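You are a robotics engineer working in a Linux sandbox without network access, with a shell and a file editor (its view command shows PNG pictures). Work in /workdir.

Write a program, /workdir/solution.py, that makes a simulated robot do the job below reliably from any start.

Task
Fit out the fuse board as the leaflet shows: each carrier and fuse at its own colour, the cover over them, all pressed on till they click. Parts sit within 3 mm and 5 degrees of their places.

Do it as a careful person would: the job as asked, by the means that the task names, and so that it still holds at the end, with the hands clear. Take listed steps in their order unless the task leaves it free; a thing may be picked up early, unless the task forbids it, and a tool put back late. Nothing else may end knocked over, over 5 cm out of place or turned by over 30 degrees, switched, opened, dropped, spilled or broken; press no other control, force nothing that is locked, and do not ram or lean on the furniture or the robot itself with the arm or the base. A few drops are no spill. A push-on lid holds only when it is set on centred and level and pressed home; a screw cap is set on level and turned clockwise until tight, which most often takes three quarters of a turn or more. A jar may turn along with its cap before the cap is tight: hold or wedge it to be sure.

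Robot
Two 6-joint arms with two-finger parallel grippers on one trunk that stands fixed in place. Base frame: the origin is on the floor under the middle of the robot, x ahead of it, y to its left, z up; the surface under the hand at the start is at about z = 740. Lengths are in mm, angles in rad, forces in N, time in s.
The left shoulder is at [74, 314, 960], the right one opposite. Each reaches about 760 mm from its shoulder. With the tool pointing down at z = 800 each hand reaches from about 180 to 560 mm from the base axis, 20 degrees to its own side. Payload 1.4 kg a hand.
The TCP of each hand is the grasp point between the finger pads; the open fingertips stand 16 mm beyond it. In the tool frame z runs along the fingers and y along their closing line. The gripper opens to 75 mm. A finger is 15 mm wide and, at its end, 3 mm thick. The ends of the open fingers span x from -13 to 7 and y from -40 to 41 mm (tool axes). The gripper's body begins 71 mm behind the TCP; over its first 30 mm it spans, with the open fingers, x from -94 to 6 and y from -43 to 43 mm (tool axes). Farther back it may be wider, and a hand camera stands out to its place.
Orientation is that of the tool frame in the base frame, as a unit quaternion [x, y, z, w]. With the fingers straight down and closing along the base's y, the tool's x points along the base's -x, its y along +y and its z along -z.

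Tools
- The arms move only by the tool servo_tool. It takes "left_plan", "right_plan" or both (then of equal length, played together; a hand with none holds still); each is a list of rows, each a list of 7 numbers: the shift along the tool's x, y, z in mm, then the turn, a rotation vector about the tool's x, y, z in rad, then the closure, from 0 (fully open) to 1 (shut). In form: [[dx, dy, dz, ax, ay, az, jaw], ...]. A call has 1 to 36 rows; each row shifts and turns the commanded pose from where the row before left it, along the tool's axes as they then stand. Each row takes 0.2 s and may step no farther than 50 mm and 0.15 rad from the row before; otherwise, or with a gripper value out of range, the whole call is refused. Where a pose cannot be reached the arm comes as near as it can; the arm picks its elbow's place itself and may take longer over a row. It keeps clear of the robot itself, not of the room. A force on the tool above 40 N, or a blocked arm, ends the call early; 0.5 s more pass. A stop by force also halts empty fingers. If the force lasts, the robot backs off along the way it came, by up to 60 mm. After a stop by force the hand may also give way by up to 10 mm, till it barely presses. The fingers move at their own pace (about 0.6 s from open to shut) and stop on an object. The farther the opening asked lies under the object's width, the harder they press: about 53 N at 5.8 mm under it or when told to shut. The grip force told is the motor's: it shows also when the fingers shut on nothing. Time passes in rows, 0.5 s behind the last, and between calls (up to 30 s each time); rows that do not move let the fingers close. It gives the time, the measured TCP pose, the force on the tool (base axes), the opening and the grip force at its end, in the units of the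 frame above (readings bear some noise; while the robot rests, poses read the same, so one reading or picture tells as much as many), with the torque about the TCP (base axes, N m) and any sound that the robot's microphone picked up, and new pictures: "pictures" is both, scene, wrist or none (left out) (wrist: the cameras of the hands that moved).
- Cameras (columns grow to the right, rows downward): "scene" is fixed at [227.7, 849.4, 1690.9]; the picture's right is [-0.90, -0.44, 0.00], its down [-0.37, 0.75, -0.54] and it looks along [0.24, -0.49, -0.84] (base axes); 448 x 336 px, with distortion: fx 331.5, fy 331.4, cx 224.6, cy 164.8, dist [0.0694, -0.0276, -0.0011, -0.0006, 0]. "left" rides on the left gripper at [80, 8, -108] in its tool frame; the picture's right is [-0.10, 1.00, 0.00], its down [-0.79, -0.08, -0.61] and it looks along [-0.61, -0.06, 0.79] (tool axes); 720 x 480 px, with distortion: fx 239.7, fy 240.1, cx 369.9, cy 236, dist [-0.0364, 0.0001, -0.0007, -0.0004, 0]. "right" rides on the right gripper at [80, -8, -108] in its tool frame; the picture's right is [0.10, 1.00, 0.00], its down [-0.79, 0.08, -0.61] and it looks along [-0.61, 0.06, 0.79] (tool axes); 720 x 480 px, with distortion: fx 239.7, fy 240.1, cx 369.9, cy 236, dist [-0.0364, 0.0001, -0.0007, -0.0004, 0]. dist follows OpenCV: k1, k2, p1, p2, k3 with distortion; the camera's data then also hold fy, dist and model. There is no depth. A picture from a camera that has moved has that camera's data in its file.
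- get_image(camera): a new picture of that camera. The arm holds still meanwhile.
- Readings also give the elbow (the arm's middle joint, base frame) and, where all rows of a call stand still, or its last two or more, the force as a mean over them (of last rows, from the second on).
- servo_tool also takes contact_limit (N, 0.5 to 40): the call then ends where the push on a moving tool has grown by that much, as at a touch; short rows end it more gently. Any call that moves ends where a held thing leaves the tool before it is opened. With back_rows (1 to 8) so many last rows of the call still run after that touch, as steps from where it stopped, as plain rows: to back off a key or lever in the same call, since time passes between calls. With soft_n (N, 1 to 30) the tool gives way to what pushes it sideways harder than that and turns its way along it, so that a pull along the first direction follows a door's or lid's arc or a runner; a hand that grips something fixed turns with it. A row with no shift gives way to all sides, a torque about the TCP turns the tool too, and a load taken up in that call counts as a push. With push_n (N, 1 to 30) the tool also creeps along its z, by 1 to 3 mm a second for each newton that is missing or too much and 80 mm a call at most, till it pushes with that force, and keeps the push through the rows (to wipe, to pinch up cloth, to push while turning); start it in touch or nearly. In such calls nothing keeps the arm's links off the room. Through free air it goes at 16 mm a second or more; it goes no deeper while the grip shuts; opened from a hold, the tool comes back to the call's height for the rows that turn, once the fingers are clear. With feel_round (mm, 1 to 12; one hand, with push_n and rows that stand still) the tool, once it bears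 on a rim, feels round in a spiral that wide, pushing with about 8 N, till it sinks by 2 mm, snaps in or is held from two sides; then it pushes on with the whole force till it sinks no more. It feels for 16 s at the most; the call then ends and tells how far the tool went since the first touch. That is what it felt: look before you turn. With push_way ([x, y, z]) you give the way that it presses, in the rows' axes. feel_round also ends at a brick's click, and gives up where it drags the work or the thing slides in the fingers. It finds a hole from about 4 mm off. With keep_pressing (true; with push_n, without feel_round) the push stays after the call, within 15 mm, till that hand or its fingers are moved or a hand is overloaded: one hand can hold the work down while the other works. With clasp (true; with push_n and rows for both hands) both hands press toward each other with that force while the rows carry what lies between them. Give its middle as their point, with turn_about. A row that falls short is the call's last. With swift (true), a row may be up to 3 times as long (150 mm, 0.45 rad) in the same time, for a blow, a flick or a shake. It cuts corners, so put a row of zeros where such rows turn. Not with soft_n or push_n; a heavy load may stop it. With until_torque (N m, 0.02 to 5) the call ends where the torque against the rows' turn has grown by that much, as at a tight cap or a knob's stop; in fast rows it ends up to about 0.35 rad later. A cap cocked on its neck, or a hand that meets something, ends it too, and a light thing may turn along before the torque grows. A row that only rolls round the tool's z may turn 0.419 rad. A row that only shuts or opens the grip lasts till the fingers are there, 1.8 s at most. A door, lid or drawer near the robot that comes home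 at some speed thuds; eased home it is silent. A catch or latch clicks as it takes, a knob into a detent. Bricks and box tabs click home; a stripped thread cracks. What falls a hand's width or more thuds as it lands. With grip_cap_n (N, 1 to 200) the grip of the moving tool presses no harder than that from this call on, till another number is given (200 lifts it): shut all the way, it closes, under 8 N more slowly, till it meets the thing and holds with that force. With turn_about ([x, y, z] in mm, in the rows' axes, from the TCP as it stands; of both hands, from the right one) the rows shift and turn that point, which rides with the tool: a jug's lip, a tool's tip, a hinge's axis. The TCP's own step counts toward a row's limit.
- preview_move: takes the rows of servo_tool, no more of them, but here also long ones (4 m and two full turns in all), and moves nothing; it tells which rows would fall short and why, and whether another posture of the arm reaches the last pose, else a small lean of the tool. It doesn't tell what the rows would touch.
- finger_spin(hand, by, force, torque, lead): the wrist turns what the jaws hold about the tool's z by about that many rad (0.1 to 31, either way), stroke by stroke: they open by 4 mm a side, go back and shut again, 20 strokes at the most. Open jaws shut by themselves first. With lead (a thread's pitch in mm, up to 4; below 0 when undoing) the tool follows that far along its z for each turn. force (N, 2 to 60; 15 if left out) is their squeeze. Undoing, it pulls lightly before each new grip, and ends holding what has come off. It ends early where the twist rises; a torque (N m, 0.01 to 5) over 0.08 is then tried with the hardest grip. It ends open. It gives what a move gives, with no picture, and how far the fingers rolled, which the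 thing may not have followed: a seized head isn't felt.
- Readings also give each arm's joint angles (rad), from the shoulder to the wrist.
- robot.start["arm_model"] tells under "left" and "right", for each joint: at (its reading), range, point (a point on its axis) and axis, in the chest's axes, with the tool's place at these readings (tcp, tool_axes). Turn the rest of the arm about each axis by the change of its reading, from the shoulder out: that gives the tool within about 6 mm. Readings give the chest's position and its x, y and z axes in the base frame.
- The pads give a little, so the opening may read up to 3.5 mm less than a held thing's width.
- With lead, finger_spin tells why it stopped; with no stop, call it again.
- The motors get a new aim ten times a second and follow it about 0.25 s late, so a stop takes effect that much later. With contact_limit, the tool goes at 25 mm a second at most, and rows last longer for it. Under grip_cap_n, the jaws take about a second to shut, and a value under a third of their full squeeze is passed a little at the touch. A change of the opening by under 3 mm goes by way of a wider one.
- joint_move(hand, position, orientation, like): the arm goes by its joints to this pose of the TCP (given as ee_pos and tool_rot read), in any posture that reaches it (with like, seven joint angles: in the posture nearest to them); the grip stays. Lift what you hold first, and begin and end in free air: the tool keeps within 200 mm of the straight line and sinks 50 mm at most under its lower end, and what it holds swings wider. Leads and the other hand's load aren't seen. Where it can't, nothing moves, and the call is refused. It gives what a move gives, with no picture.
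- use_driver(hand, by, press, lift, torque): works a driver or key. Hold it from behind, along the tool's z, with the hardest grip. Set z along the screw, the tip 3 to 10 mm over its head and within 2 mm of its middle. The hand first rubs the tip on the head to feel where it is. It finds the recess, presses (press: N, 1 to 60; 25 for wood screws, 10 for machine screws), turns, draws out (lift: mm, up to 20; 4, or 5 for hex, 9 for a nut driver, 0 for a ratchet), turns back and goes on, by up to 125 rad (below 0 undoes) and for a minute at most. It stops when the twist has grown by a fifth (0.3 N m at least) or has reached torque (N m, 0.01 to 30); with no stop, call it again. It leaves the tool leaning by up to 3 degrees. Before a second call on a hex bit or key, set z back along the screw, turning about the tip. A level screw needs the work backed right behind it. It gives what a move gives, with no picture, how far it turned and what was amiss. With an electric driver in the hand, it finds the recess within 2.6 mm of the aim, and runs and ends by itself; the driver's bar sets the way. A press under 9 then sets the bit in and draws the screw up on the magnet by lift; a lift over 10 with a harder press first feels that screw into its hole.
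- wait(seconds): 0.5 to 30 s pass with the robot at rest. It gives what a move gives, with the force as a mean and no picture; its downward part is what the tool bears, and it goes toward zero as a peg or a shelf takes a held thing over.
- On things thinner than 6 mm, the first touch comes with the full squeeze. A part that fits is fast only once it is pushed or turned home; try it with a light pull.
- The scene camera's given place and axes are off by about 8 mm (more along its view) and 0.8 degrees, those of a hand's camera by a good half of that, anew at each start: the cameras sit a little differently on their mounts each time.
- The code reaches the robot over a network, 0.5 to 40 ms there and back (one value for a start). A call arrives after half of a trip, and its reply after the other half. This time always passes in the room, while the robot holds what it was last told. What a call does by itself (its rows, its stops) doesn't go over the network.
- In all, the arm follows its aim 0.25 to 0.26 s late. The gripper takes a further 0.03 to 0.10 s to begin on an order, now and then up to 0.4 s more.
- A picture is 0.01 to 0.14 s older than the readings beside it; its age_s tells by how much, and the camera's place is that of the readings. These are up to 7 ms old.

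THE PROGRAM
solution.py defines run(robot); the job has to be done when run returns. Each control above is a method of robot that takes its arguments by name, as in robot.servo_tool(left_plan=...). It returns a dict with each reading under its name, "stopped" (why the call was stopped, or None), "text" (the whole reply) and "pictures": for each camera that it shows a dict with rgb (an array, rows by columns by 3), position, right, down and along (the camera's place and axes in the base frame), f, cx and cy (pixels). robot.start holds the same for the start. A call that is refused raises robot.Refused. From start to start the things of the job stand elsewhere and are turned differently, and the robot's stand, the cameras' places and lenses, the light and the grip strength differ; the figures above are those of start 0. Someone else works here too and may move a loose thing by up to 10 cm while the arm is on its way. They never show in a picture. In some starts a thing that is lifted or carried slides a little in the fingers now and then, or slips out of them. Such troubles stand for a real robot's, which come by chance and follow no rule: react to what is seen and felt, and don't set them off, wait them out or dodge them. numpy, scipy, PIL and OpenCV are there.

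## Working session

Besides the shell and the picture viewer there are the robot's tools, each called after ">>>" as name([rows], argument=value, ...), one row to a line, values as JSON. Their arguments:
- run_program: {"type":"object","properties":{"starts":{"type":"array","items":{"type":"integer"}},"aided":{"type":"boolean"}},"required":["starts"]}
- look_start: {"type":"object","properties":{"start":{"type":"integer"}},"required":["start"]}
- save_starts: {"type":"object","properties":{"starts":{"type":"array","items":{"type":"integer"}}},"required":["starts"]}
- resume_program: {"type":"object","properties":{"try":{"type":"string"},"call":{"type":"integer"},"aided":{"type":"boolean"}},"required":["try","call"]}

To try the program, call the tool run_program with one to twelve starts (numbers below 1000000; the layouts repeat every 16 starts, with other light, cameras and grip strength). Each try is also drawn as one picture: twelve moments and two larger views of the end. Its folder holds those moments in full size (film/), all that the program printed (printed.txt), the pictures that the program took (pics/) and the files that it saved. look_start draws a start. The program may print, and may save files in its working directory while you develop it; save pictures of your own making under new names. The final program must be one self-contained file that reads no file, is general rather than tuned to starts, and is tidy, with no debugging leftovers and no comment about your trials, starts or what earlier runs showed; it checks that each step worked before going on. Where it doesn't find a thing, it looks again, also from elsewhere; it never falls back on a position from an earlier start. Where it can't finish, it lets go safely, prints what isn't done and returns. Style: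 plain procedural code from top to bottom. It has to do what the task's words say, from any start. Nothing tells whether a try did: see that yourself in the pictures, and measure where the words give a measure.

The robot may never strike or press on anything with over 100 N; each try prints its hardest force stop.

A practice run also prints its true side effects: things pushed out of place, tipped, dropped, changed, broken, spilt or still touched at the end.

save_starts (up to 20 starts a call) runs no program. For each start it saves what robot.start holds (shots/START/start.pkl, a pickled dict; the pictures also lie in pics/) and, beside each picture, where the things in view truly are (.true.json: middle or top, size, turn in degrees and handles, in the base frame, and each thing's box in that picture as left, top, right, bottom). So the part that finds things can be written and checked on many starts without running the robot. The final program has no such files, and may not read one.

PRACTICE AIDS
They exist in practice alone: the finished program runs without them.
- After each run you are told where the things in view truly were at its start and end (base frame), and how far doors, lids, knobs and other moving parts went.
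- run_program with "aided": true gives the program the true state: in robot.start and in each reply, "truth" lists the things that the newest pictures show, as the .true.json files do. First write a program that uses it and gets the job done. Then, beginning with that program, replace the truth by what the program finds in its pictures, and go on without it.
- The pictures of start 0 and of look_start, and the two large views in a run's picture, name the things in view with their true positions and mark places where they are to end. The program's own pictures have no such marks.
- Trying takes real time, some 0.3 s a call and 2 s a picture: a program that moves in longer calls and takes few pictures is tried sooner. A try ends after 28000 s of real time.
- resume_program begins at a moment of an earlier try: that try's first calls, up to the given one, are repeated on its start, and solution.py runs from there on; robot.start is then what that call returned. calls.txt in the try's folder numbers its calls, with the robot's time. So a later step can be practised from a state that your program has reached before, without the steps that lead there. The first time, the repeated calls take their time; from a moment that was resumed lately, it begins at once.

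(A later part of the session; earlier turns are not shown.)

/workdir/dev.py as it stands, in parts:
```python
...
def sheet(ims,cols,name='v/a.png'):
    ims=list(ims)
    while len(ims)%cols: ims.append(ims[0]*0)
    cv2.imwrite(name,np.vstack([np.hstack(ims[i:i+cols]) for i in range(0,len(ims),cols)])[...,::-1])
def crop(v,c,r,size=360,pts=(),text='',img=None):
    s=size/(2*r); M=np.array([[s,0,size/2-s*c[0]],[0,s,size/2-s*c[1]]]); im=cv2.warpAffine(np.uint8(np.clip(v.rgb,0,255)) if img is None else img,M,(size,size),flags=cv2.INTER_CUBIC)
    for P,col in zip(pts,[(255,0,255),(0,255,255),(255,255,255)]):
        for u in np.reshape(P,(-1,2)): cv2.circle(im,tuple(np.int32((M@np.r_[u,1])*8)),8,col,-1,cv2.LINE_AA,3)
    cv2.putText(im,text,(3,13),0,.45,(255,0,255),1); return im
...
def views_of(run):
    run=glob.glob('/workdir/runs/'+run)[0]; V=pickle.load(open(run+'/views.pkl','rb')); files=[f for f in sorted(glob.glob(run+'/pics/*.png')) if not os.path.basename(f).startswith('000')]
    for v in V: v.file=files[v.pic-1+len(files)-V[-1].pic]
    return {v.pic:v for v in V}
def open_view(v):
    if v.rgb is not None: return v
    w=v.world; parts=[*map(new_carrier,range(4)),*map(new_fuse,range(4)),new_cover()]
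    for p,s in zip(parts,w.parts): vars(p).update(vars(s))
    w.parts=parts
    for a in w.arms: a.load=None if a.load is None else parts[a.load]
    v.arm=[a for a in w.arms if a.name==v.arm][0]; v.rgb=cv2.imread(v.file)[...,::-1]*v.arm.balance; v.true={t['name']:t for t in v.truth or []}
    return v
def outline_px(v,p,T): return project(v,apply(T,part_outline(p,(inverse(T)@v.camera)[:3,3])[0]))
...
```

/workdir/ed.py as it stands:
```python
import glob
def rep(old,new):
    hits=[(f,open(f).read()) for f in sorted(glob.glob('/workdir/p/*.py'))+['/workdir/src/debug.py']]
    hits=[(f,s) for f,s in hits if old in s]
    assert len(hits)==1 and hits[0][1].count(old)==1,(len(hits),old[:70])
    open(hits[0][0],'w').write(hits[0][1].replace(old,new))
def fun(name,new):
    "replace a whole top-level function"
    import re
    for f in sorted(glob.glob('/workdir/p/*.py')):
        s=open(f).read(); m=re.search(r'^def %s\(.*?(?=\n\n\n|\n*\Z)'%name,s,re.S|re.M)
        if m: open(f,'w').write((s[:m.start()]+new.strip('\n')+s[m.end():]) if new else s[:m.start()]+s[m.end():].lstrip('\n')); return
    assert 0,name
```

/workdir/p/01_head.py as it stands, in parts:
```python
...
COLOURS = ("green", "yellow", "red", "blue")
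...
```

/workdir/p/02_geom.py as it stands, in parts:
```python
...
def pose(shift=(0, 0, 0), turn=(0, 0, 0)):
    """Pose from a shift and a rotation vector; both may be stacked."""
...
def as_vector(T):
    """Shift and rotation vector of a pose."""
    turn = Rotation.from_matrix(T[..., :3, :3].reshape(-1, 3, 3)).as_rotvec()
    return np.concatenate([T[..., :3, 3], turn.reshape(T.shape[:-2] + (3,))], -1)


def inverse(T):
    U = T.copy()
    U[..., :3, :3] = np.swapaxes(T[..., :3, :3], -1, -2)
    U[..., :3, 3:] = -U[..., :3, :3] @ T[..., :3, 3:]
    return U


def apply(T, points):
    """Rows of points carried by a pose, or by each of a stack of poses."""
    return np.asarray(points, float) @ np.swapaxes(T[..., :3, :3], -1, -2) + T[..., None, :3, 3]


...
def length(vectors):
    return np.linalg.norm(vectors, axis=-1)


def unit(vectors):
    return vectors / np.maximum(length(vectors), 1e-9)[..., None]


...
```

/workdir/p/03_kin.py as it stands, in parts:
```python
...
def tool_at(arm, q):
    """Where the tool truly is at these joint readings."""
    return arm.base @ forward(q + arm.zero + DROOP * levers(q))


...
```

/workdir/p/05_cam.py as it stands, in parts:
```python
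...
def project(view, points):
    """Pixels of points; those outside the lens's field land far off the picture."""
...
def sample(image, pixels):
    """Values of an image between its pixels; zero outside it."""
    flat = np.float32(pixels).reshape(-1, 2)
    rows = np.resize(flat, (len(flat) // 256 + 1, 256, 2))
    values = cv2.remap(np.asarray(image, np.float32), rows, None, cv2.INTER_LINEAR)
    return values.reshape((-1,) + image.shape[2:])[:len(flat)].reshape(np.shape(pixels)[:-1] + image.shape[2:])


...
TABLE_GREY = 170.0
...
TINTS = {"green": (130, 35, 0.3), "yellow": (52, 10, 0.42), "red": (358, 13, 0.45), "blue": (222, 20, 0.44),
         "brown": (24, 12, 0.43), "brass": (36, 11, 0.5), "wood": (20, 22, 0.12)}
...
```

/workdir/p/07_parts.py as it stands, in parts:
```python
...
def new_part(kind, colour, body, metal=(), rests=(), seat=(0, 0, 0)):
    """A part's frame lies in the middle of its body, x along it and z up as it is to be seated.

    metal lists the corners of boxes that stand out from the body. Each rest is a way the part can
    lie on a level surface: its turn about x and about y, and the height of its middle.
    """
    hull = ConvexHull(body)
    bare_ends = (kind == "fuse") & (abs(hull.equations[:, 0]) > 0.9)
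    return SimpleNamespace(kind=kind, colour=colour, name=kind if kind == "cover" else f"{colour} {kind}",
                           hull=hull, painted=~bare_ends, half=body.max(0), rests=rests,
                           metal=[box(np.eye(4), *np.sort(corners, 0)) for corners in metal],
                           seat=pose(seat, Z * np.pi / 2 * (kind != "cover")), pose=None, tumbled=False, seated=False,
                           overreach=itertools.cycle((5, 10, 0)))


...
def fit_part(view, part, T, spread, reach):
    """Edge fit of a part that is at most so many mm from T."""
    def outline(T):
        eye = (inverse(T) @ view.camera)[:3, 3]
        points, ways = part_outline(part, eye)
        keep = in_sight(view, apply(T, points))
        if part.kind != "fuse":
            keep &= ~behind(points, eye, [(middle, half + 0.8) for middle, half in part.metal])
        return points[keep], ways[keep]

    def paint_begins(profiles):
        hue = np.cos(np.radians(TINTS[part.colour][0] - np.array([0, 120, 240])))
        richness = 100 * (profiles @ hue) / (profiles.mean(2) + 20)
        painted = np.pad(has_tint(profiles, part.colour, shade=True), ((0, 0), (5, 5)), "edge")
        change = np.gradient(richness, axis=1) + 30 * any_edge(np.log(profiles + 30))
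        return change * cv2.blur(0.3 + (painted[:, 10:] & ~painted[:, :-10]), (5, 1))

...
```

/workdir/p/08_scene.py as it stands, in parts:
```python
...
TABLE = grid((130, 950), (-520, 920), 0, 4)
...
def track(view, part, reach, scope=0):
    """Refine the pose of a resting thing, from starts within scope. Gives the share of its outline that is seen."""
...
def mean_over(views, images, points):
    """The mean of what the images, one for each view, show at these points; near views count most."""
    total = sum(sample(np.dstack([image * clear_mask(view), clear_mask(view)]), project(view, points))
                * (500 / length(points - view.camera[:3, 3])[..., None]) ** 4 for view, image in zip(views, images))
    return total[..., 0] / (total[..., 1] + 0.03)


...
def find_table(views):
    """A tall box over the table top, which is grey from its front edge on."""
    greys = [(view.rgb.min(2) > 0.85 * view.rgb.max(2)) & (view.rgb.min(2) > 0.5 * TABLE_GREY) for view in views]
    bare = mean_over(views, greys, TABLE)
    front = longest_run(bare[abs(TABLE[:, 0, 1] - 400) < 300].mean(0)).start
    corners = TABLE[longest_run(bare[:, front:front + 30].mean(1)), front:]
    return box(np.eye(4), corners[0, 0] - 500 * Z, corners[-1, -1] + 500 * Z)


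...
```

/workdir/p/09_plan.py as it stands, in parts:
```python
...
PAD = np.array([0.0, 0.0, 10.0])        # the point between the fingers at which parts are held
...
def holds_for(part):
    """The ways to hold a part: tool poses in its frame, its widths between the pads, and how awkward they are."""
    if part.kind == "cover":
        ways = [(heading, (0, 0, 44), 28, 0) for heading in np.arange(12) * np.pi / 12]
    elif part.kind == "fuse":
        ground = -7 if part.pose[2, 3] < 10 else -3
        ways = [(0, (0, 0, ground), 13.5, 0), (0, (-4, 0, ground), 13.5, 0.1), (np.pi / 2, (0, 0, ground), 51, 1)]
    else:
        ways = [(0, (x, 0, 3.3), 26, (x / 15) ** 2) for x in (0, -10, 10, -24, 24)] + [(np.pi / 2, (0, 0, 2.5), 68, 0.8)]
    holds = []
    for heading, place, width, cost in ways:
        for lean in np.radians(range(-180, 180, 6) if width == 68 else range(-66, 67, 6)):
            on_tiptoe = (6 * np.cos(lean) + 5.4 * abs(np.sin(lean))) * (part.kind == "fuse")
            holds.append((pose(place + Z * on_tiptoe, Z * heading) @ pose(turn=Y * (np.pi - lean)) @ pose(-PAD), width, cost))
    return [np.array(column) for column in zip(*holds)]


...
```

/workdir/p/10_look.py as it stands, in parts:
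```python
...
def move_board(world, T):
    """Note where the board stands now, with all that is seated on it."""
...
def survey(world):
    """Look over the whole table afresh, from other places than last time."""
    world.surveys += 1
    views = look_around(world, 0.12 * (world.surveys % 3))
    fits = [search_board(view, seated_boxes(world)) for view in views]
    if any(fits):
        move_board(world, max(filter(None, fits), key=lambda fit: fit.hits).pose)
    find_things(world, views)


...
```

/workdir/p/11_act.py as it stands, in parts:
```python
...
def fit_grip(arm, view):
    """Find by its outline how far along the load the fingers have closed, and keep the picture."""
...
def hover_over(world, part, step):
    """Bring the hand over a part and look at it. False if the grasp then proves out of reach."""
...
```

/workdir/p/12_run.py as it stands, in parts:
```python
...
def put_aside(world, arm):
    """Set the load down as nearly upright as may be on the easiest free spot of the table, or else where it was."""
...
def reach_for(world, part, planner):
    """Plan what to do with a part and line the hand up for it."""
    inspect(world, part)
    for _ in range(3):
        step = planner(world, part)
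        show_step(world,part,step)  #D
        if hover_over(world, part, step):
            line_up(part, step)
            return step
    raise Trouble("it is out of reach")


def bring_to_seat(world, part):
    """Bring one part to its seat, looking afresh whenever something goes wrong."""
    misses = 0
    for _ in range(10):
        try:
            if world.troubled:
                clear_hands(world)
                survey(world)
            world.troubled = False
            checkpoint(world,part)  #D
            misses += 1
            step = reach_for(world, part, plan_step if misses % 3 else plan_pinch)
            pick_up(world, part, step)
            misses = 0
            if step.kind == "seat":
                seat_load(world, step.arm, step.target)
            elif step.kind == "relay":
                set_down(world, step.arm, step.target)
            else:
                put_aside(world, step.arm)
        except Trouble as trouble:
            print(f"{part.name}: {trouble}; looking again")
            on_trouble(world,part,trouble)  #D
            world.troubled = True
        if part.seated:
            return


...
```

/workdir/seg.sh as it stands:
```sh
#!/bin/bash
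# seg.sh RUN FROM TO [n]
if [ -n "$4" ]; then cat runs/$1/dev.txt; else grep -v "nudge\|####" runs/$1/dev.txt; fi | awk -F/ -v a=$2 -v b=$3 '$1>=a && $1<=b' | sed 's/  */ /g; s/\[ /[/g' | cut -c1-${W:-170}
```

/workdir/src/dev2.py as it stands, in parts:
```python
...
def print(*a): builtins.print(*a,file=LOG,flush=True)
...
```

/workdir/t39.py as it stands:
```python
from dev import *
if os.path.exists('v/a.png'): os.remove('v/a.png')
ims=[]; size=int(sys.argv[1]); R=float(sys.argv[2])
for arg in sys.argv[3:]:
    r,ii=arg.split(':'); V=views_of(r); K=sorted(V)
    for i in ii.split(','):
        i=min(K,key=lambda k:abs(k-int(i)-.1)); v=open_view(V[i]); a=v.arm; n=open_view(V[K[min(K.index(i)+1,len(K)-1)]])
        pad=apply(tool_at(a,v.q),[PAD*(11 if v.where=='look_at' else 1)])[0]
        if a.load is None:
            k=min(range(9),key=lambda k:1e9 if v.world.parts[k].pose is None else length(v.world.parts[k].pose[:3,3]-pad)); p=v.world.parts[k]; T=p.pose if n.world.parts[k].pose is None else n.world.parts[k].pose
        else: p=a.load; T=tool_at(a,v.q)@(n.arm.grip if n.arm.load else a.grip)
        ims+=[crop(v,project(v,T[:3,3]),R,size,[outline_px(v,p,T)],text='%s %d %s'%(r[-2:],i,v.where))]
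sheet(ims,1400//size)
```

View /workdir/v/a.png

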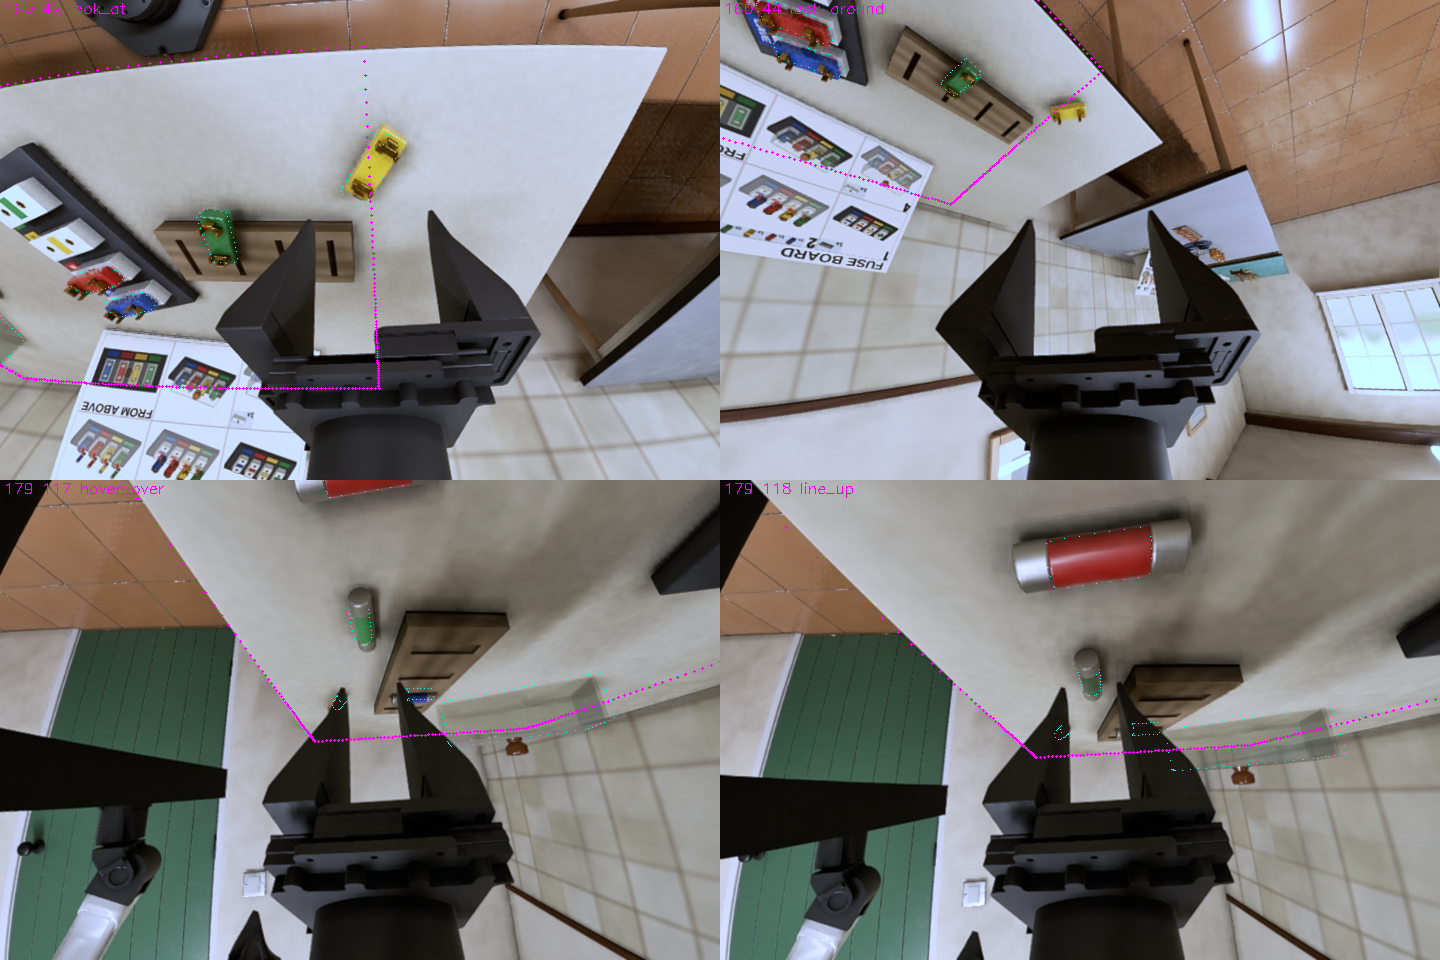

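```bash
cd /workdir; cat > t83.py <<'EOF'
from dev import *
ims=[]
for r in sorted(glob.glob('runs/05[39]_*')+glob.glob('runs/049_*')):
    V=views_of(r[5:]); K=sorted(V); last=[open_view(V[k]) for k in K if V[k].where=='hover_over'][0]
    U=[]
    for k in K:
        v=V[k]
        if v.where=='look_around' and len(U)<7:
            a=[a for a in last.world.arms if a.name==v.arm][0]; v.arm=a; v.rgb=cv2.imread(v.file)[...,::-1]*a.balance; v.camera=tool_at(a,v.q)@a.mount; U.append(v)
    T,h=find_table(U); print(r,int(r.split('start')[1])%16,(T[:2,3]-h[:2]),(T[:2,3]+h[:2]),[a.balance for a in last.world.arms])
    if r[-3:] in sys.argv[1:]:
        greys=[(view.rgb.min(2) > 0.85 * view.rgb.max(2)) & (view.rgb.min(2) > 0.5 * TABLE_GREY) for view in U]
        b=mean_over(U,greys,TABLE); c=np.dstack([mean_over(U,[v.rgb[...,i] for v in U],TABLE) for i in range(3)])
        ims+=[cv2.resize(np.uint8(np.clip(x,0,255)),None,fx=1.7,fy=1.7) for x in (c,np.dstack([b*255]*3))]
        print(c[[250,280,300,320],50])
sheet(ims,4)
V=views_of('059_start179')
for k in (118,130,148):
    v=open_view(V[k]); p=v.world.parts[4]; u=project(v,apply(p.pose,[(0,y,6*(abs(y)<7)) for y in (-14,-9,-5,-2,0,2,5,9,14)]))
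    c=sample(v.rgb,u[None]); print(cv2.cvtColor(c/170,cv2.COLOR_RGB2HSV)[0].T)
EOF
python3 t83.py 160 179
```

```text
runs/049_start135 7 [ 318. -448.] [946. 848.] [array([0.98, 1.07, 1.29], dtype=float32), array([1.06, 1.09, 1.24], dtype=float32)]
runs/049_start136 8 [ 206. -520.] [946. 896.] [array([0.97, 1.07, 1.31], dtype=float32), array([0.85, 0.9 , 1.06], dtype=float32)]
runs/049_start140 12 [ 250. -492.] [946. 796.] [array([0.85, 0.9 , 1.06], dtype=float32), array([0.75, 0.78, 0.89], dtype=float32)]
runs/049_start141 13 [ 354. -448.] [946. 840.] [array([0.86, 0.95, 1.15], dtype=float32), array([0.97, 1.12, 1.42], dtype=float32)]
runs/049_start142 14 [ 262. -520.] [946. 800.] [array([1.11, 1.09, 1.2 ], dtype=float32), array([0.74, 0.81, 0.95], dtype=float32)]
runs/049_start143 15 [ 198. -520.] [946. 892.] [array([0.99, 1.03, 1.23], dtype=float32), array([1.06, 1.09, 1.32], dtype=float32)]
runs/053_start145 1 [ 302. -348.] [946. 916.] [array([1.04, 1.07, 1.24], dtype=float32), array([0.96, 1.01, 1.18], dtype=float32)]
runs/053_start146 2 [ 346. -496.] [946. 796.] [array([0.82, 0.86, 0.99], dtype=float32), array([0.85, 0.91, 1.04], dtype=float32)]
runs/053_start147 3 [ 366. -452.] [946. 840.] [array([0.89, 0.95, 1.1 ], dtype=float32), array([0.9 , 1.  , 1.22], dtype=float32)]
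runs/053_start149 5 [ 314. -444.] [946. 856.] [array([0.86, 0.87, 0.94], dtype=float32), array([0.86, 0.88, 0.95], dtype=float32)]
runs/053_start157 13 [ 354. -452.] [946. 836.] [array([1.  , 1.05, 1.24], dtype=float32), array([0.96, 1.09, 1.36], dtype=float32)]
runs/053_start158 14 [ 262. -520.] [946. 796.] [array([0.86, 0.94, 1.11], dtype=float32), array([0.83, 0.9 , 1.04], dtype=float32)]
runs/059_start160 0 [ 262. -400.] [946. 652.] [array([0.81, 1.01, 1.39], dtype=float32), array([0.95, 1.01, 1.25], dtype=float32)]
[[193.8  198.53 208.86]
 [198.75 208.35 225.47]
 [178.32 168.86 130.76]
 [198.18 209.66 229.33]]
runs/059_start163 3 [ 366. -456.] [946. 844.] [array([0.98, 1.04, 1.24], dtype=float32), array([0.93, 0.95, 1.1 ], dtype=float32)]
runs/059_start164 4 [ 298. -488.] [946. 808.] [array([1.05, 1.07, 1.23], dtype=float32), array([1.  , 1.03, 1.18], dtype=float32)]
runs/059_start166 6 [ 246. -496.] [946. 796.] [array([0.82, 0.88, 0.99], dtype=float32), array([0.83, 0.89, 0.99], dtype=float32)]
runs/059_start169 9 [ 210. -520.] [946. 852.] [array([0.93, 1.03, 1.23], dtype=float32), array([0.97, 1.04, 1.17], dtype=float32)]
runs/059_start170 10 [ 354. -348.] [946. 916.] [array([0.77, 0.85, 1.01], dtype=float32), array([0.88, 0.93, 1.1 ], dtype=float32)]
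runs/059_start171 11 [ 310. -396.] [946. 900.] [array([1.  , 1.05, 1.29], dtype=float32), array([0.87, 0.91, 1.07], dtype=float32)]
runs/059_start179 3 [ 366. -456.] [946. 844.] [array([0.97, 1.05, 1.27], dtype=float32), array([0.94, 1.05, 1.34], dtype=float32)]
[[82.68 55.39 33.31]
 [80.77 54.72 35.48]
 [89.42 60.55 39.04]
 [70.82 47.93 30.67]]
[[ 39.76  38.4   98.11 114.42 113.47 112.17  98.72  42.7   43.34]
 [  0.13   0.29   0.17   0.29   0.26   0.25   0.13   0.05   0.04]
 [  0.51   0.3    0.48   0.47   0.52   0.57   0.72   0.8    0.9 ]]
[[ 37.59  39.32  94.51 110.25 113.13 115.83  89.53  37.16  39.06]
 [  0.15   0.28   0.21   0.29   0.28   0.22   0.1    0.08   0.05]
 [  0.51   0.31   0.5    0.49   0.53   0.61   0.77   0.76   0.92]]
[[ 37.02  42.03  86.63 110.91 117.67 118.61  89.85  40.52  31.35]
 [  0.1    0.39   0.21   0.25   0.24   0.22   0.08   0.03   0.02]
 [  0.58   0.23   0.43   0.46   0.48   0.51   0.66   0.78   0.81]]
```

View /workdir/v/a.png

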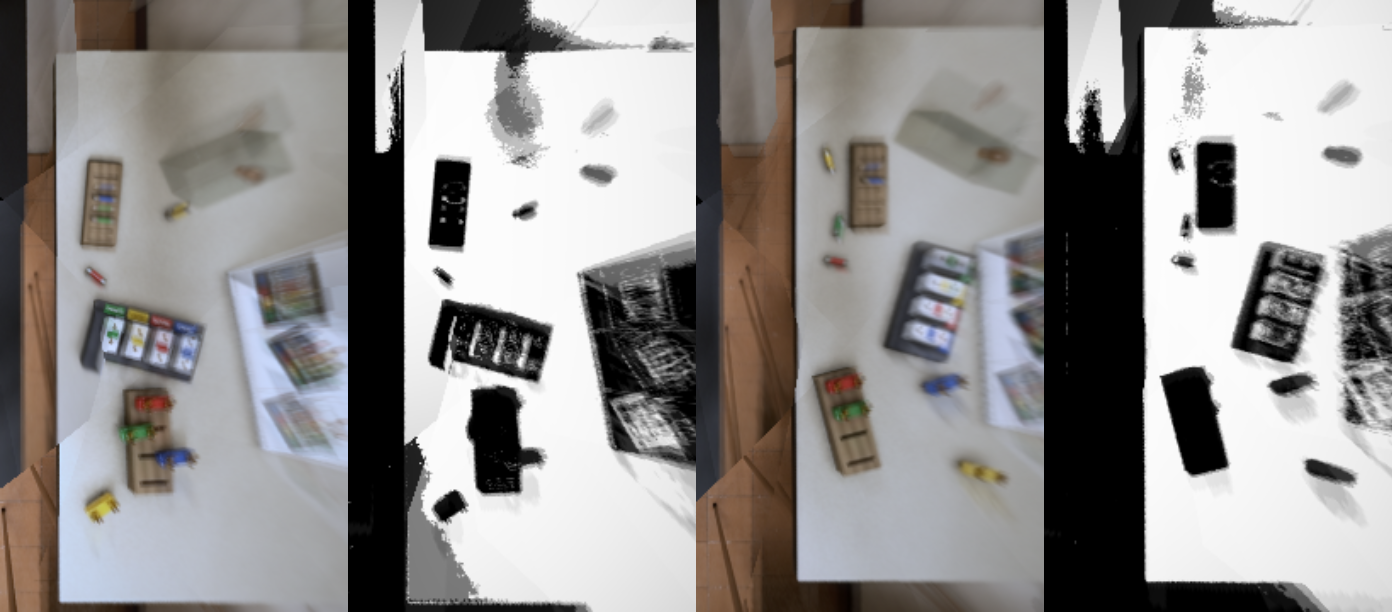

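```bash
cd /workdir; cat > e24.py <<'EOF'
from ed import *
rep('''    greys = [(view.rgb.min(2) > 0.85 * view.rgb.max(2)) & (view.rgb.min(2) > 0.5 * TABLE_GREY) for view in views]''',
'''    greys = [(view.rgb[..., 2] > 0.83 * view.rgb.max(2)) & (view.rgb.min(2) > 0.5 * TABLE_GREY) for view in views]''')
rep('''bare[:, front:front + 30].mean(1)''','''bare[:, front:front + 50].mean(1)''')
rep('''        move_board(world, max(filter(None, fits), key=lambda fit: fit.hits).pose)
''','''        move_board(world, max(filter(None, fits), key=lambda fit: fit.hits).pose)
    world.table = find_table(views)
''')
EOF
python3 e24.py; sed -i 's/^V=views_of(.059_start179.)/raise SystemExit/' t83.py; python3 t83.py 160 | cut -c1-62
cat > t84.py <<'EOF'
from dev import *
import itertools
def dbg(*a): pass
T0=dict(TINTS)
for r in sorted(glob.glob('runs/05[39]_*')+glob.glob('runs/049_*')):
    V=views_of(r[5:]); K=sorted(V); seen=set()
    for k in K:
        v=V[k]
        if v.where not in('line_up','pick_up'): continue
        v=open_view(v); a=v.arm; pad=apply(tool_at(a,v.q),[PAD])[0]
        p=a.load or min([p for p in v.world.parts if p.pose is not None],key=lambda p:length(p.pose[:3,3]-pad))
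        T=tool_at(a,v.q)@a.grip if a.load else p.pose.copy()
        e=abs(unit((inverse(T)@v.camera)[:3,3])[0])
        if p.kind!='fuse' or e<0.85 or (p.name,v.where) in seen: v.rgb=None; continue
        seen.add((p.name,v.where)); out=[]
        for f in (1,.7,.5):
            for c in COLOURS: TINTS[c]=(*T0[c][:2],T0[c][2]*f)
            if a.load:
                g=a.grip.copy(); s=fit_grip(a,v); d=as_vector(inverse(g)@a.grip)[:2]; a.grip=g
            else:
                p.pose=T.copy(); s=track(v,p,5,7); d=as_vector(inverse(T)@p.pose)[:2]
            out.append('%.2f %s'%(s,d.round(1)))
        print(r[-3:],k,v.where,p.colour,'%.2f'%e,*out,cv2.cvtColor(sample(v.rgb,project(v,apply(T,[(0,0,6)]))[None])/170,cv2.COLOR_RGB2HSV)[0,0]); v.rgb=None
EOF
python3 t84.py
```

```text
runs/049_start135 7 [ 318. -448.] [946. 848.] [array([0.98, 1.
runs/049_start136 8 [ 206. -392.] [946. 896.] [array([0.97, 1.
runs/049_start140 12 [ 250. -492.] [946. 796.] [array([0.85, 0
runs/049_start141 13 [ 354. -448.] [946. 840.] [array([0.86, 0
runs/049_start142 14 [ 262. -496.] [946. 800.] [array([1.11, 1
runs/049_start143 15 [ 198. -468.] [946. 892.] [array([0.99, 1
runs/053_start145 1 [ 302. -348.] [946. 916.] [array([1.04, 1.
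runs/053_start146 2 [ 346. -496.] [946. 800.] [array([0.82, 0.
runs/053_start147 3 [ 366. -452.] [946. 844.] [array([0.89, 0.
runs/053_start149 5 [ 314. -444.] [946. 856.] [array([0.86, 0.
runs/053_start157 13 [ 354. -452.] [946. 836.] [array([1.  , 1
runs/053_start158 14 [ 262. -496.] [946. 796.] [array([0.86, 0
runs/059_start160 0 [ 262. -400.] [946. 896.] [array([0.81, 1.
[[193.8  198.53 208.86]
 [198.75 208.35 225.47]
 [178.32 168.86 130.76]
 [198.18 209.66 229.33]]
runs/059_start163 3 [ 366. -456.] [946. 844.] [array([0.98, 1.
runs/059_start164 4 [ 298. -488.] [946. 808.] [array([1.05, 1.
runs/059_start166 6 [ 246. -496.] [946. 796.] [array([0.82, 0.
runs/059_start169 9 [ 210. -520.] [946. 852.] [array([0.93, 1.
runs/059_start170 10 [ 354. -348.] [946. 916.] [array([0.77, 0
runs/059_start171 11 [ 310. -396.] [946. 900.] [array([1.  , 1
runs/059_start179 3 [ 366. -456.] [946. 844.] [array([0.97, 1.
   track 0.28 [-0.67  1.83  0.23  0.   -0.   -0.37]
   track 0.46 [-1.55  0.24  0.47 -0.    0.    0.1 ]
   track 0.55 [-1.22  0.54  0.38  0.    0.01 -0.24]
163 96 line_up green 0.90 0.28 [0. 0.] 0.46 [-1.6  0.2] 0.55 [-1.2  0.5] [112.41   0.29   0.51]
   grip share 0.08 change [-0.36 -0.04  0.   -0.   -0.    0.  ]
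   grip share 0.54 change [-0.61 -0.    0.   -0.   -0.    0.  ]
   grip share 0.92 change [-1.43  0.08  0.   -0.01  0.    0.02]
163 98 pick_up green 0.93 0.08 [0. 0.] 0.54 [-0.6 -0. ] 0.92 [-1.4  0.1] [93.32  0.16  0.46]
   grip share 0.67 change [-0.69  0.08 -0.   -0.01  0.    0.02]
   grip share 0.75 change [-0.3  -0.08 -0.   -0.   -0.    0.01]
   grip share 0.75 change [-0.42 -0.08 -0.   -0.   -0.    0.01]
163 135 pick_up yellow 0.89 0.67 [-0.7  0.1] 0.75 [-0.3 -0.1] 0.75 [-0.4 -0.1] [45.12  0.45  0.42]
   grip share 0.93 change [ 1.38  0.   -0.    0.    0.    0.  ]
   grip share 0.93 change [ 1.23 -0.13 -0.   -0.    0.    0.01]
   grip share 0.93 change [ 1.09 -0.1  -0.   -0.    0.    0.01]
171 135 pick_up green 0.86 0.93 [1.4 0. ] 0.93 [ 1.2 -0.1] 0.93 [ 1.1 -0.1] [105.61   0.43   0.25]
   track 0.00 [0. 0. 0. 0. 0. 0.]
   track 0.49 [ 0.23  0.57 -0.07 -0.    0.02  0.23]
   track 0.46 [-0.85  0.64  0.3   0.    0.01 -0.09]
179 118 line_up green 0.91 0.00 [0. 0.] 0.49 [0.2 0.6] 0.46 [-0.8  0.6] [113.47   0.26   0.52]
   track 0.25 [-0.3  -0.05 -0.06 -0.   -0.01  0.19]
   track 0.29 [-0.22  0.08 -0.04 -0.   -0.01  0.18]
   track 0.31 [-0.91  0.18 -0.18 -0.   -0.    0.14]
179 232 line_up yellow 0.86 0.25 [0. 0.] 0.29 [0. 0.] 0.31 [0. 0.] [39.87  0.56  0.53]
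   grip share 0.15 change [ 0.66  0.   -0.    0.    0.   -0.  ]
   grip share 0.15 change [ 0.66  0.   -0.    0.    0.   -0.  ]
   grip share 0.15 change [ 0.66  0.   -0.    0.    0.   -0.  ]
179 233 pick_up yellow 0.90 0.15 [0. 0.] 0.15 [0. 0.] 0.15 [0. 0.] [41.69  0.43  0.4 ]
   grip share 0.92 change [ 0.12  0.01 -0.    0.    0.   -0.01]
   grip share 0.92 change [ 0.2   0.01 -0.    0.    0.   -0.01]
   grip share 0.92 change [ 0.17  0.03 -0.    0.    0.   -0.01]
179 249 pick_up red 0.85 0.92 [0.1 0. ] 0.92 [0.2 0. ] 0.92 [0.2 0. ] [18.49  0.43  0.26]
   grip share 0.62 change [-1.08  0.06 -0.   -0.    0.    0.01]
   grip share 0.77 change [-1.15  0.07 -0.   -0.    0.    0.01]
   grip share 0.85 change [-1.15  0.03 -0.   -0.01  0.    0.02]
179 273 pick_up blue 0.85 0.62 [-1.1  0.1] 0.77 [-1.1  0.1] 0.85 [-1.1  0. ] [232.13   0.23   0.26]
```

```bash
cd /workdir; cat > e25.py <<'EOF'
from ed import *
fun('has_tint','''
def has_tint(rgb, colour, shade=False, glare=False, faded=0.0):
    """Which pixels have a colour. In the shade it may be darker and off in hue; under glare, or as far as it is faded, paler."""
    hue, tolerance, least = np.array(TINTS[colour]) * [1, 1 + faded / 2, 1 - faded / 2]
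    h, s, v = cv2.split(cv2.cvtColor(rgb / TABLE_GREY, cv2.COLOR_RGB2HSV))
    rich = (s > least) & (s * v > least / (9 if shade else 4)) | glare & (s * v > 0.3) & (v > 1)
    return rich & (abs((h - hue + 180) % 360 - 180) < tolerance + shade * np.interp(s, (0.6, 0.75), (0, 12)))
''')
rep('''has_tint(profiles, part.colour, shade=True)''','''has_tint(profiles, part.colour, shade=True, faded=faded)''')
rep('''    """Edge fit of a part that is at most so many mm from T."""
''','''    """Edge fit of a part that is at most so many mm from T."""
    # Seen nearly end on, a fuse mirrors the table and loses much of its colour.
    faded = np.interp(abs(unit((inverse(T) @ view.camera)[:3, 3])[0]), (0.8, 0.88), (0, part.kind == "fuse"))

''')
EOF
python3 e25.py
cat > t84.py <<'EOF'
from dev import *
import dev; dev.dbg=lambda *a:None
ims=[]
for r in sorted(glob.glob('runs/059_*')):
    V=views_of(r[5:]); K=sorted(V); seen=set()
    for k in K:
        v=V[k]
        if v.where not in('line_up','pick_up'): continue
        v=open_view(v); a=v.arm; pad=apply(tool_at(a,v.q),[PAD])[0]
        p=a.load or min([p for p in v.world.parts if p.pose is not None],key=lambda p:length(p.pose[:3,3]-pad))
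        T=tool_at(a,v.q)@a.grip if a.load else p.pose.copy()
        e=abs(unit((inverse(T)@v.camera)[:3,3])[0])
        if p.kind!='fuse' or e<0.82 or (p.name,v.where) in seen: v.rgb=None; continue
        seen.add((p.name,v.where))
        if a.load: s=fit_grip(a,v); N=tool_at(a,v.q)@a.grip
        else: s=track(v,p,5,7); N=p.pose
        ims+=[crop(v,project(v,N[:3,3]),36,200,[outline_px(v,p,N)[::2]],text='%s %d %.2f %.2f'%(r[-3:],k,e,s))]
sheet(ims[:28],7)
EOF
python3 t84.py
```

```text
(no output)
```

View /workdir/v/a.png

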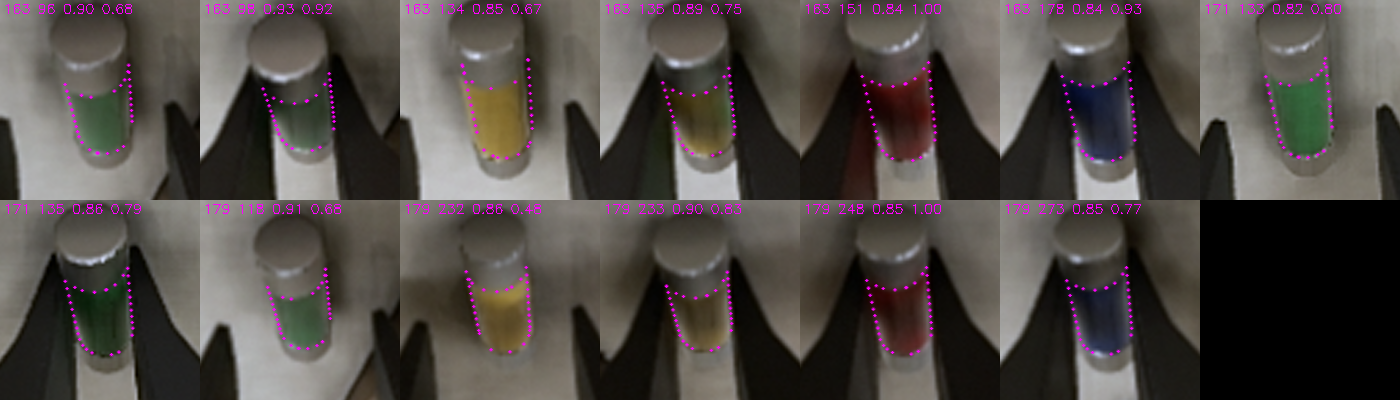

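```bash
cd /workdir; cat > e26.py <<'EOF'
from ed import *
rep('''                           overreach=itertools.cycle((5, 10, 0)))''','''                           overreach=itertools.cycle((5, 10, 0)), tried=[])''')
rep('''            holds.append((pose(place + Z * on_tiptoe, Z * heading) @ pose(turn=Y * (np.pi - lean)) @ pose(-PAD), width, cost))
''','''            hold = pose(place + Z * on_tiptoe, Z * heading) @ pose(turn=Y * (np.pi - lean)) @ pose(-PAD)
            failures = sum(np.allclose(hold[:3, :3], other[:3, :3]) for other in part.tried)
            holds.append((hold, width, cost + 0.15 * failures ** 2))
''')
rep('''        if hover_over(world, part, step):
''','''        part.tried.append(step.hold)
        if hover_over(world, part, step):
''')
rep('''                put_aside(world, step.arm)
        except''','''                put_aside(world, step.arm)
            part.tried.pop()
        except''')
EOF
python3 e26.py; python3 brief.py '059_start1[67][0134]' | cut -c1-420 | grep -v "start160" | head -90
```

```text
41/20 bca L18: L-8.5 *
71/31 rca L12: L-8.1 * !!101/43 it lost lg - - - - !!127/54 it lost lg - - - - !!153/65 it lost lg - - - - !!179/76 it lost lg - - - - !!204/86 it lost lg - - - - !!229/96 it lost lg - - - - !!254/106 it lost lg - - - - !!279/116 it lost end real 968 cpu 128
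--- 059_start163
40/19 gca L48: L-7.8 *
76/33 yca L4 PINCH: g0.31 lg 8/22 90/13 90/13 90/13
119/41 yca L-42 w68 relay T90: lg 1/21 0/21 0/21 0/21
146/50 yca L42: L-8.1 *
184/63 rca L36: L-7.4 *
219/77 bca L36: L1.9(2.6,0,14) q L-8.1 *
268/94 gfu L36: g0.08 g0.00 !!280/99 it sits askew between th
310/110 gfu L36: g0.00 g0.43 L0.7(0.6,-0.7,6) L0.2(-0.3,-0.4,6) *
356/126 yfu R12 relay:
377/132 yfu L30: L0.(-0.4,-0.3,6) *
407/145 rfu L24: L0.5(0.5,-0.5,6) L0.4(0.5,-0.5,6) *
466/166 bfu R12 relay:
490/174 bfu L24: L0.3(0.4,-0.4,6) *
520/185 cover R42 relay:
541/191 cover L36: L15.9(3.6,7.4,34) RG <snap> end real 1674 cpu 102
--- 059_start164
41/20 bca L24 relay: lg 1/21 0/21 0/21 0/21
72/28 bca L18 w68: RG L-1.3(-0.3,-2.3,13) *q
125/43 rca L6: L-8.9 *
154/54 yca L6: L-8.7 *
184/65 gca L18: L-8.2 *
224/78 bfu R18 relay:
250/88 bfu L6: L0.2(-0.3,-0.3,6) *
281/100 rfu L0: L-0.(0.5,-0.7,6) *
312/112 yfu R18 relay:
337/121 yfu L6: L0.(-0.6,0.6,6) *
369/133 gfu R12 relay:
391/140 gfu L6: L-0.4(-0.7,0.6,6) *
423/151 cover R42 relay:
447/158 cover L12: RG RG RG RG RG L13.2(-0.3,0.5,18) RG RG RG RG RG L8.8(-3.3,0.4,18) RG RG RG RG L-15.2 * end real 1608 cpu 84
--- 059_start170
42/20 bca L36 relay: lg 1/21 0/21 0/21 0/21
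69/27 bca L18 w68: L-8.5 *
115/43 rca L6: L-8.2 *
150/55 yca L-4 w32 PINCH: g0.08 lg 27/20 90/13 90/13 90/13
178/60 yca L72 w68 relay T90: lg 90/13 90/13 90/13 90/13
208/69 yca L54 w68 relay T89: g0.37 lg 1/21 0/21 0/21 0/21
238/76 yca L6: g0.52 L-6.2 *
272/88 gca L84 w68 relay T90: lg 90/13 90/13 90/13 90/13
299/95 gca L54 w68 relay T90: lg 1/21 0/21 0/21 0/21
334/104 gca L0: L-1.6(-4,1,14) q L-0.(-3,1.1,14) q L-7.5 *
398/127 bfu L12: L1.1(0.1,-0.4,6) *
437/142 rfu L6: L0.8(1.4,-0,6) *
474/155 yfu R12 relay:
497/163 yfu L12: L0.7(1.7,0.3,6) L0.3(0.7,0.2,6) *
559/181 gfu L6: L-0.3(1,0.5,6) p P L0.2(2.1,-0.3,7) p P L-0.2(0,0.4,6) p *P
626/209 cover L48 relay:
663/219 cover L18: L0.5(-2,0.2,19) p P L-14.2 * end real 1858 cpu 92
--- 059_start171
40/19 bca L18: L-7.8 *
91/35 gca L12: L-7.5 *
118/45 rca L12: L-7.3 *
152/56 yca L48 w68 relay T90: g0.36 S8. g0.46 <the held thing left the tool> !!165/61 it slipped out of the fi lg - - - -
189/70 yca L66 w68 relay T90: lg 89/13 90/13 90/13 90/13
217/78 yca L-84 w68 relay T90: g0.19 g0.35 lg 91/14 90/13 90/13 90/13
242/86 yca L-90 w68 relay T90: lg 89/13 90/13 90/13 90/13
271/95 yca L54 w68 relay T89: lg 2/21 0/21 0/21 0/21
305/104 yca L12: L-7.5 *
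342/118 bfu L12: L0.3(-0.4,-0.5,6) *
377/131 gfu L24: L0.7(-0.5,0.1,6) *
406/143 rfu L12: L0.5(-1.2,0.6,6) *
437/155 yfu L12: L0.6(0.2,-0.1,6) *
465/165 cover L66 relay: <the held thing left the tool> !!481/170 it slipped out of the fi
505/179 cover L66 relay: !!520/183 the fingers did not clos
547/194 cover L66 relay:
575/203 cover L12: L-17. * end real 1677 cpu 116
```

```bash
cd /workdir; W=190 ./seg.sh 059_start164 447 480 n | head -64
```

```text
447/158 == cover [358.3 -7.3 30. ] tilt 1 score [0.68] left lean 12 width 28 x 0 cost 0.6 seat roll 0 Q [-0.8, 0.69, 1.48, 0.78, 0.2, 0.72]
450/159 track 0.81 [-2.3 -0.2 -0.9 0. 0.1 0.2]
450/159 track 0.76 [0.8 -1.5 0.8 0. -0.2 0.1]
452/160 track 0.91 [1.2 -3.5 -0.4 -0. 0.1 0.1]
453/160 nudge [0. -3. -0. -6.3 -13.7 6.8] [-0.7 -5.1 -0.4 -11.3 -17.7 8. ] [0. -32.4 0. -11.5 -13.6 17.5]
454/160 nudge [0. 0. 0. 4.3 0. -6.8] [-0.6 0.4 -1. 0.8 -0.5 -10. ] [0. 0. 0. 13.9 0. -14.1]
455/160 nudge [0. -0. 0. 4.8 0. 5. ] [0.5 0.1 0.2 2.1 0.6 4.9] [0. 0. 0. 15.4 0. 16.9]
456/161 track 0.84 [-0.9 -0. -0.4 -0.1 0.1 0.1]
457/161 at grasp [0.7 0. 0.9 0.1 0.2 0.1] pad [364. -7.8 71.9] F [0.8, -2.2, 1.0] gap 45.5 
458/161 shut pad [363.8 -7.9 71.9] F [0.8, -2.0, 2.4] gap 28.8 
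459/162 grip share 0.91 change [-0.3 0.4 0.4 0. 0.1 0.1]
461/163 SWING 0.18 0.55 [-6.3 0.1 -1.1 0.3 7.1 4.4]
463/164 SWING 0.24 0.42 [-2.5 0.1 0.3 0.2 3.8 -3.7]
463/164 off seat [-5.3 -1. 66.8 0.4 4.4 -3.8] true [0.7 -1.5 54.3] yaw -5 tilt 6 board 162 0.84 [0.1 1.3 1.4]
465/165 SWING 0.40 0.63 [4.2 0. -0.5 -0.1 -6. 0.2]
465/165 off seat [8.7 4.1 50.5 0.4 -7.6 0.4] true [4.5 3.7 37.3] yaw -1 tilt 2 board 150 0.78 [0. -0.6 1.4]
468/167 SWING 0.12 0.59 [7.1 0.1 0.3 -0.2 -7.8 1.5]
468/167 off seat [6.5 -0.1 31.7 -0. -8.2 1.3] true [-1.3 -0.5 19.3] yaw -2 tilt 0 board 131 0.70 [-0.1 1.7 0.6]
469/167 nudge [0. 53.2 -0. 18.4 15.4 20.5] [-2.5 6.3 -4.6 5.7 4.1 11.9] [0. 34. 0. 18. 14.6 17. ]
470/167 nudge [0. 49. -0. 16.7 6.5 7.5] [0.5 8.4 -14.9 14.4 -0.2 2.1] [0. 35.5 0. 19.5 16.1 18.5]
471/167 nudge [0. 46.6 0. 15.2 7.6 5.6] [-0.4 3.8 -6.8 6.7 0.1 -0. ] [0. 36.5 0. 20.6 17.6 20. ]
472/167 nudge [0. 45.5 0. 14.4 6.8 5.4] [-1.7 5.2 -8.9 8.9 0.2 -0.1] [0. 36.6 0. 22. 19.1 21.5]
473/167 nudge [0. 43.8 0. 13.1 3.4 4.6] [1. 5.3 -9.4 9. 0.7 0.1] [0. 36.6 0. 23. 20.6 22. ]
474/167 nudge [0. 42.3 0. 12.1 4.5 5. ] [1.3 0.2 -1.2 1.7 -0.1 0.1] [0. 36.7 0. 22.9 22. 22. ]
474/167 REGAIN [-3.6 0.4 -0.8 -0.2 5.2 -0.6]
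475/167 CAUGHT 11.886721343414337
477/168 SWING 0.47 0.62 [-0.7 0.2 1.3 0.2 1.8 1.9]
477/168 off seat [5.6 0.7 38.7 -0. -0.5 2. ] true [-0.3 0.5 25.3] yaw -3 tilt 4 board 143 0.69 [0. 1.8 0.6]
478/168 nudge [0. -6. 0. -6.9 15.9 33.1] [-0.5 -1.7 -1.6 0.1 2.2 11.9] [0. -31.6 0. -12.4 18. 18. ]
479/168 nudge [0. -3.5 -0. -5.7 12.5 20.9] [0.5 0.1 0.6 -0.4 -0.2 0.1] [0. -33.1 0. -13.9 19.5 19.5]
480/168 nudge [0. -3.9 -0. -5.8 13.7 21.2] [2. -0.7 0. 0.4 2. 0. ] [0. -34.6 0. -15.4 21. 21. ]
```

```bash
cd /workdir; W=150 ./seg.sh 059_start164 481 630 | grep -v REGAIN | head -60; python3 t39.py 460 230 059_start164:162,163,164,165,167,190
```

```text
486/170 SWING 0.40 0.48 [-1.6 0.2 -0.5 0.3 2.3 3.4]
486/170 off seat [4.6 1.7 38.4 -0.1 1.9 5. ] true [0.6 1.5 26.3] yaw -3 tilt 4 board 150 0.73 [-0. 1.4 1.4]
493/170 CAUGHT 22.760179662037693
495/171 SWING 0.34 0.64 [1.4 -0.2 -1.4 -0.3 -2.3 0.3]
495/171 off seat [6.7 -0.3 41.5 -0.9 -5. 2.1] true [-0.3 0.5 29.3] yaw -3 tilt 2 board 149 0.73 [0.5 -0.7 1.9]
503/172 off seat [6.5 -0.5 41.8 -1.1 -4.9 1.7] true [-0.3 0.5 29.3] yaw -3 tilt 2 board 139 0.73 [0.4 0.8 1.2]
513/173 SWING 0.46 0.66 [3.2 -0.6 1. -0.6 -4.8 -2.4]
513/173 off seat [7.3 -0.6 31.8 -1.4 -8.3 -0.8] true [-0.3 0.5 18.3] yaw -3 tilt 0 board 135 0.74 [-0.1 1.6 0. ]
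513/173 landed [11.5 -1.7 13.2] [0. 0. 0.] [8.4 -1.3]
513/173 learn [-0. -0. 0.]
515/174 SWING 0.54 0.69 [0. 0.1 -0.4 -0.1 -0.7 3.1]
515/174 off seat [7.4 -0.5 31.5 -1.7 -9. 2.3] true [-0.3 0.5 18.3] yaw -3 tilt 0 board 149 0.77 [0.4 1. 1.4]
518/176 SWING 0.36 0.73 [-4.8 0.6 -1.3 0.7 4.7 -2.2]
518/176 off seat [-3.4 0.1 32.6 0.6 4.4 -0.7] true [-1.3 0.5 21.3] yaw -3 tilt 2 board 162 0.78 [-0.7 0.4 0.3]
525/176 CAUGHT 17.42625731379211
527/177 SWING 0.43 0.73 [-4. 0.3 -0.4 0.3 5. -3.3]
527/177 off seat [-4.8 0.5 38.4 0.1 3.8 -3.3] true [0.7 0.5 27.3] yaw -3 tilt 4 board 177 0.79 [1. -0.1 1.6]
534/177 CAUGHT 34.98193020169961
536/178 SWING 0.29 0.52 [3.7 -0.4 -1.2 -0.2 -4.2 -2.4]
536/178 off seat [11.4 -4.1 46.8 -1.2 -7.7 -2.4] true [6.8 -3.3 36.3] yaw 1 tilt 1 board 159 0.79 [0.5 0.3 1.2]
544/179 SWING 0.38 0.63 [5.4 -0.4 -1.9 -0.1 -5.4 0.8]
544/179 off seat [10.8 -2.5 41.5 -0.8 -11.7 0.8] true [-0.3 -1.5 33.3] yaw 3 tilt 1 board 145 0.74 [0.2 1.1 1.1]
553/181 SWING 0.54 0.76 [7.8 -0.4 -0.3 -0.1 -7.8 -1.8]
553/181 off seat [14.6 -2. 39.4 -0.6 -18.6 -1.7] true [-3.3 -0.6 30.3] yaw 3 tilt 1 board 148 0.74 [0.6 1.1 1.3]
563/182 SWING 0.51 0.70 [-3.5 -0.1 0.2 0.1 3.2 1.7]
563/182 off seat [8.3 -1.5 26.9 -0.5 -13.6 0.4] true [-3.3 0.4 18.3] yaw 3 tilt 1 board 127 0.67 [-0.2 0.7 -0.3]
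563/182 landed [15.3 -2.2 8.8] [0. 0. 0.] [13.4 -0.4]
563/182 learn [-0. -0. 0.]
565/183 SWING 0.66 0.83 [-6.1 0.2 -0. 0.3 7.1 1.5]
565/183 off seat [2.4 -1.5 27.3 -0.3 -6.4 1.9] true [-3.3 0.4 20.3] yaw 3 tilt 1 board 155 0.73 [0.5 0.4 1.9]
567/184 SWING 0.54 0.80 [-6. 0.4 -0.3 0.5 7.1 1.8]
567/184 off seat [-1.7 -1.6 31.3 0.2 6.3 1.9] true [-0.3 -0.5 25.3] yaw 1 tilt 4 board 156 0.75 [-0.1 1.7 0.3]
574/184 CAUGHT 22.355888025616615
576/185 SWING 0.45 0.78 [-6.8 0.7 -2.5 0.4 4.8 0.3]
576/185 off seat [1.6 0.7 40.8 -0.4 1.6 0.4] true [6.6 1.7 38.3] yaw -1 tilt 2 board 162 0.80 [0.2 -0. 2. ]
583/185 CAUGHT 29.064207133118416
585/186 SWING 0.60 0.96 [2.9 0.3 -2.4 -0.2 -1.9 -0.9]
585/186 off seat [4.3 -0.4 42.3 -0.5 -4.3 -0.8] true [4.7 -0.3 42.3] yaw -1 tilt 4 board 161 0.82 [0.5 0.1 2.1]
594/188 SWING 0.85 0.97 [0.2 0. -0.6 0.1 0.5 0.1]
594/188 off seat [5. -1.8 41.9 -0.9 -3.9 -0.2] true [4.7 -1.3 42.3] yaw 0 tilt 4 board 147 0.81 [0.7 1.3 1.7]
602/189 off seat [5.2 -1.9 42.1 -0.9 -3.9 -0.1] true [4.7 -1.3 42.3] yaw 0 tilt 4 board 152 0.84 [-0.1 1. 1.6]
611/190 SWING 0.78 0.87 [3. -1.2 -1.4 -0.3 -3.5 1.5]
611/190 off seat [-1.5 -0.7 3.8 -0.4 -3.4 1.5] true [-2.3 0.4 5.3] yaw 0 tilt 2 board 143 0.80 [0.1 0.6 0.6]
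611/190 landed [0.2 -0.9 -15.2] centred [0. 0. 0.] [3.3 -0.3]
612/190 >> servo_tool snap
612/190 push 19 pad [497.9 186.8 107.7] F [-2.6, 1.3, 1.5] gap 26.0 snap 
612/190 seated
616/190 letgo - - - -
620/190 letgo - - - -
621/190 end real 1608 cpu 84
```

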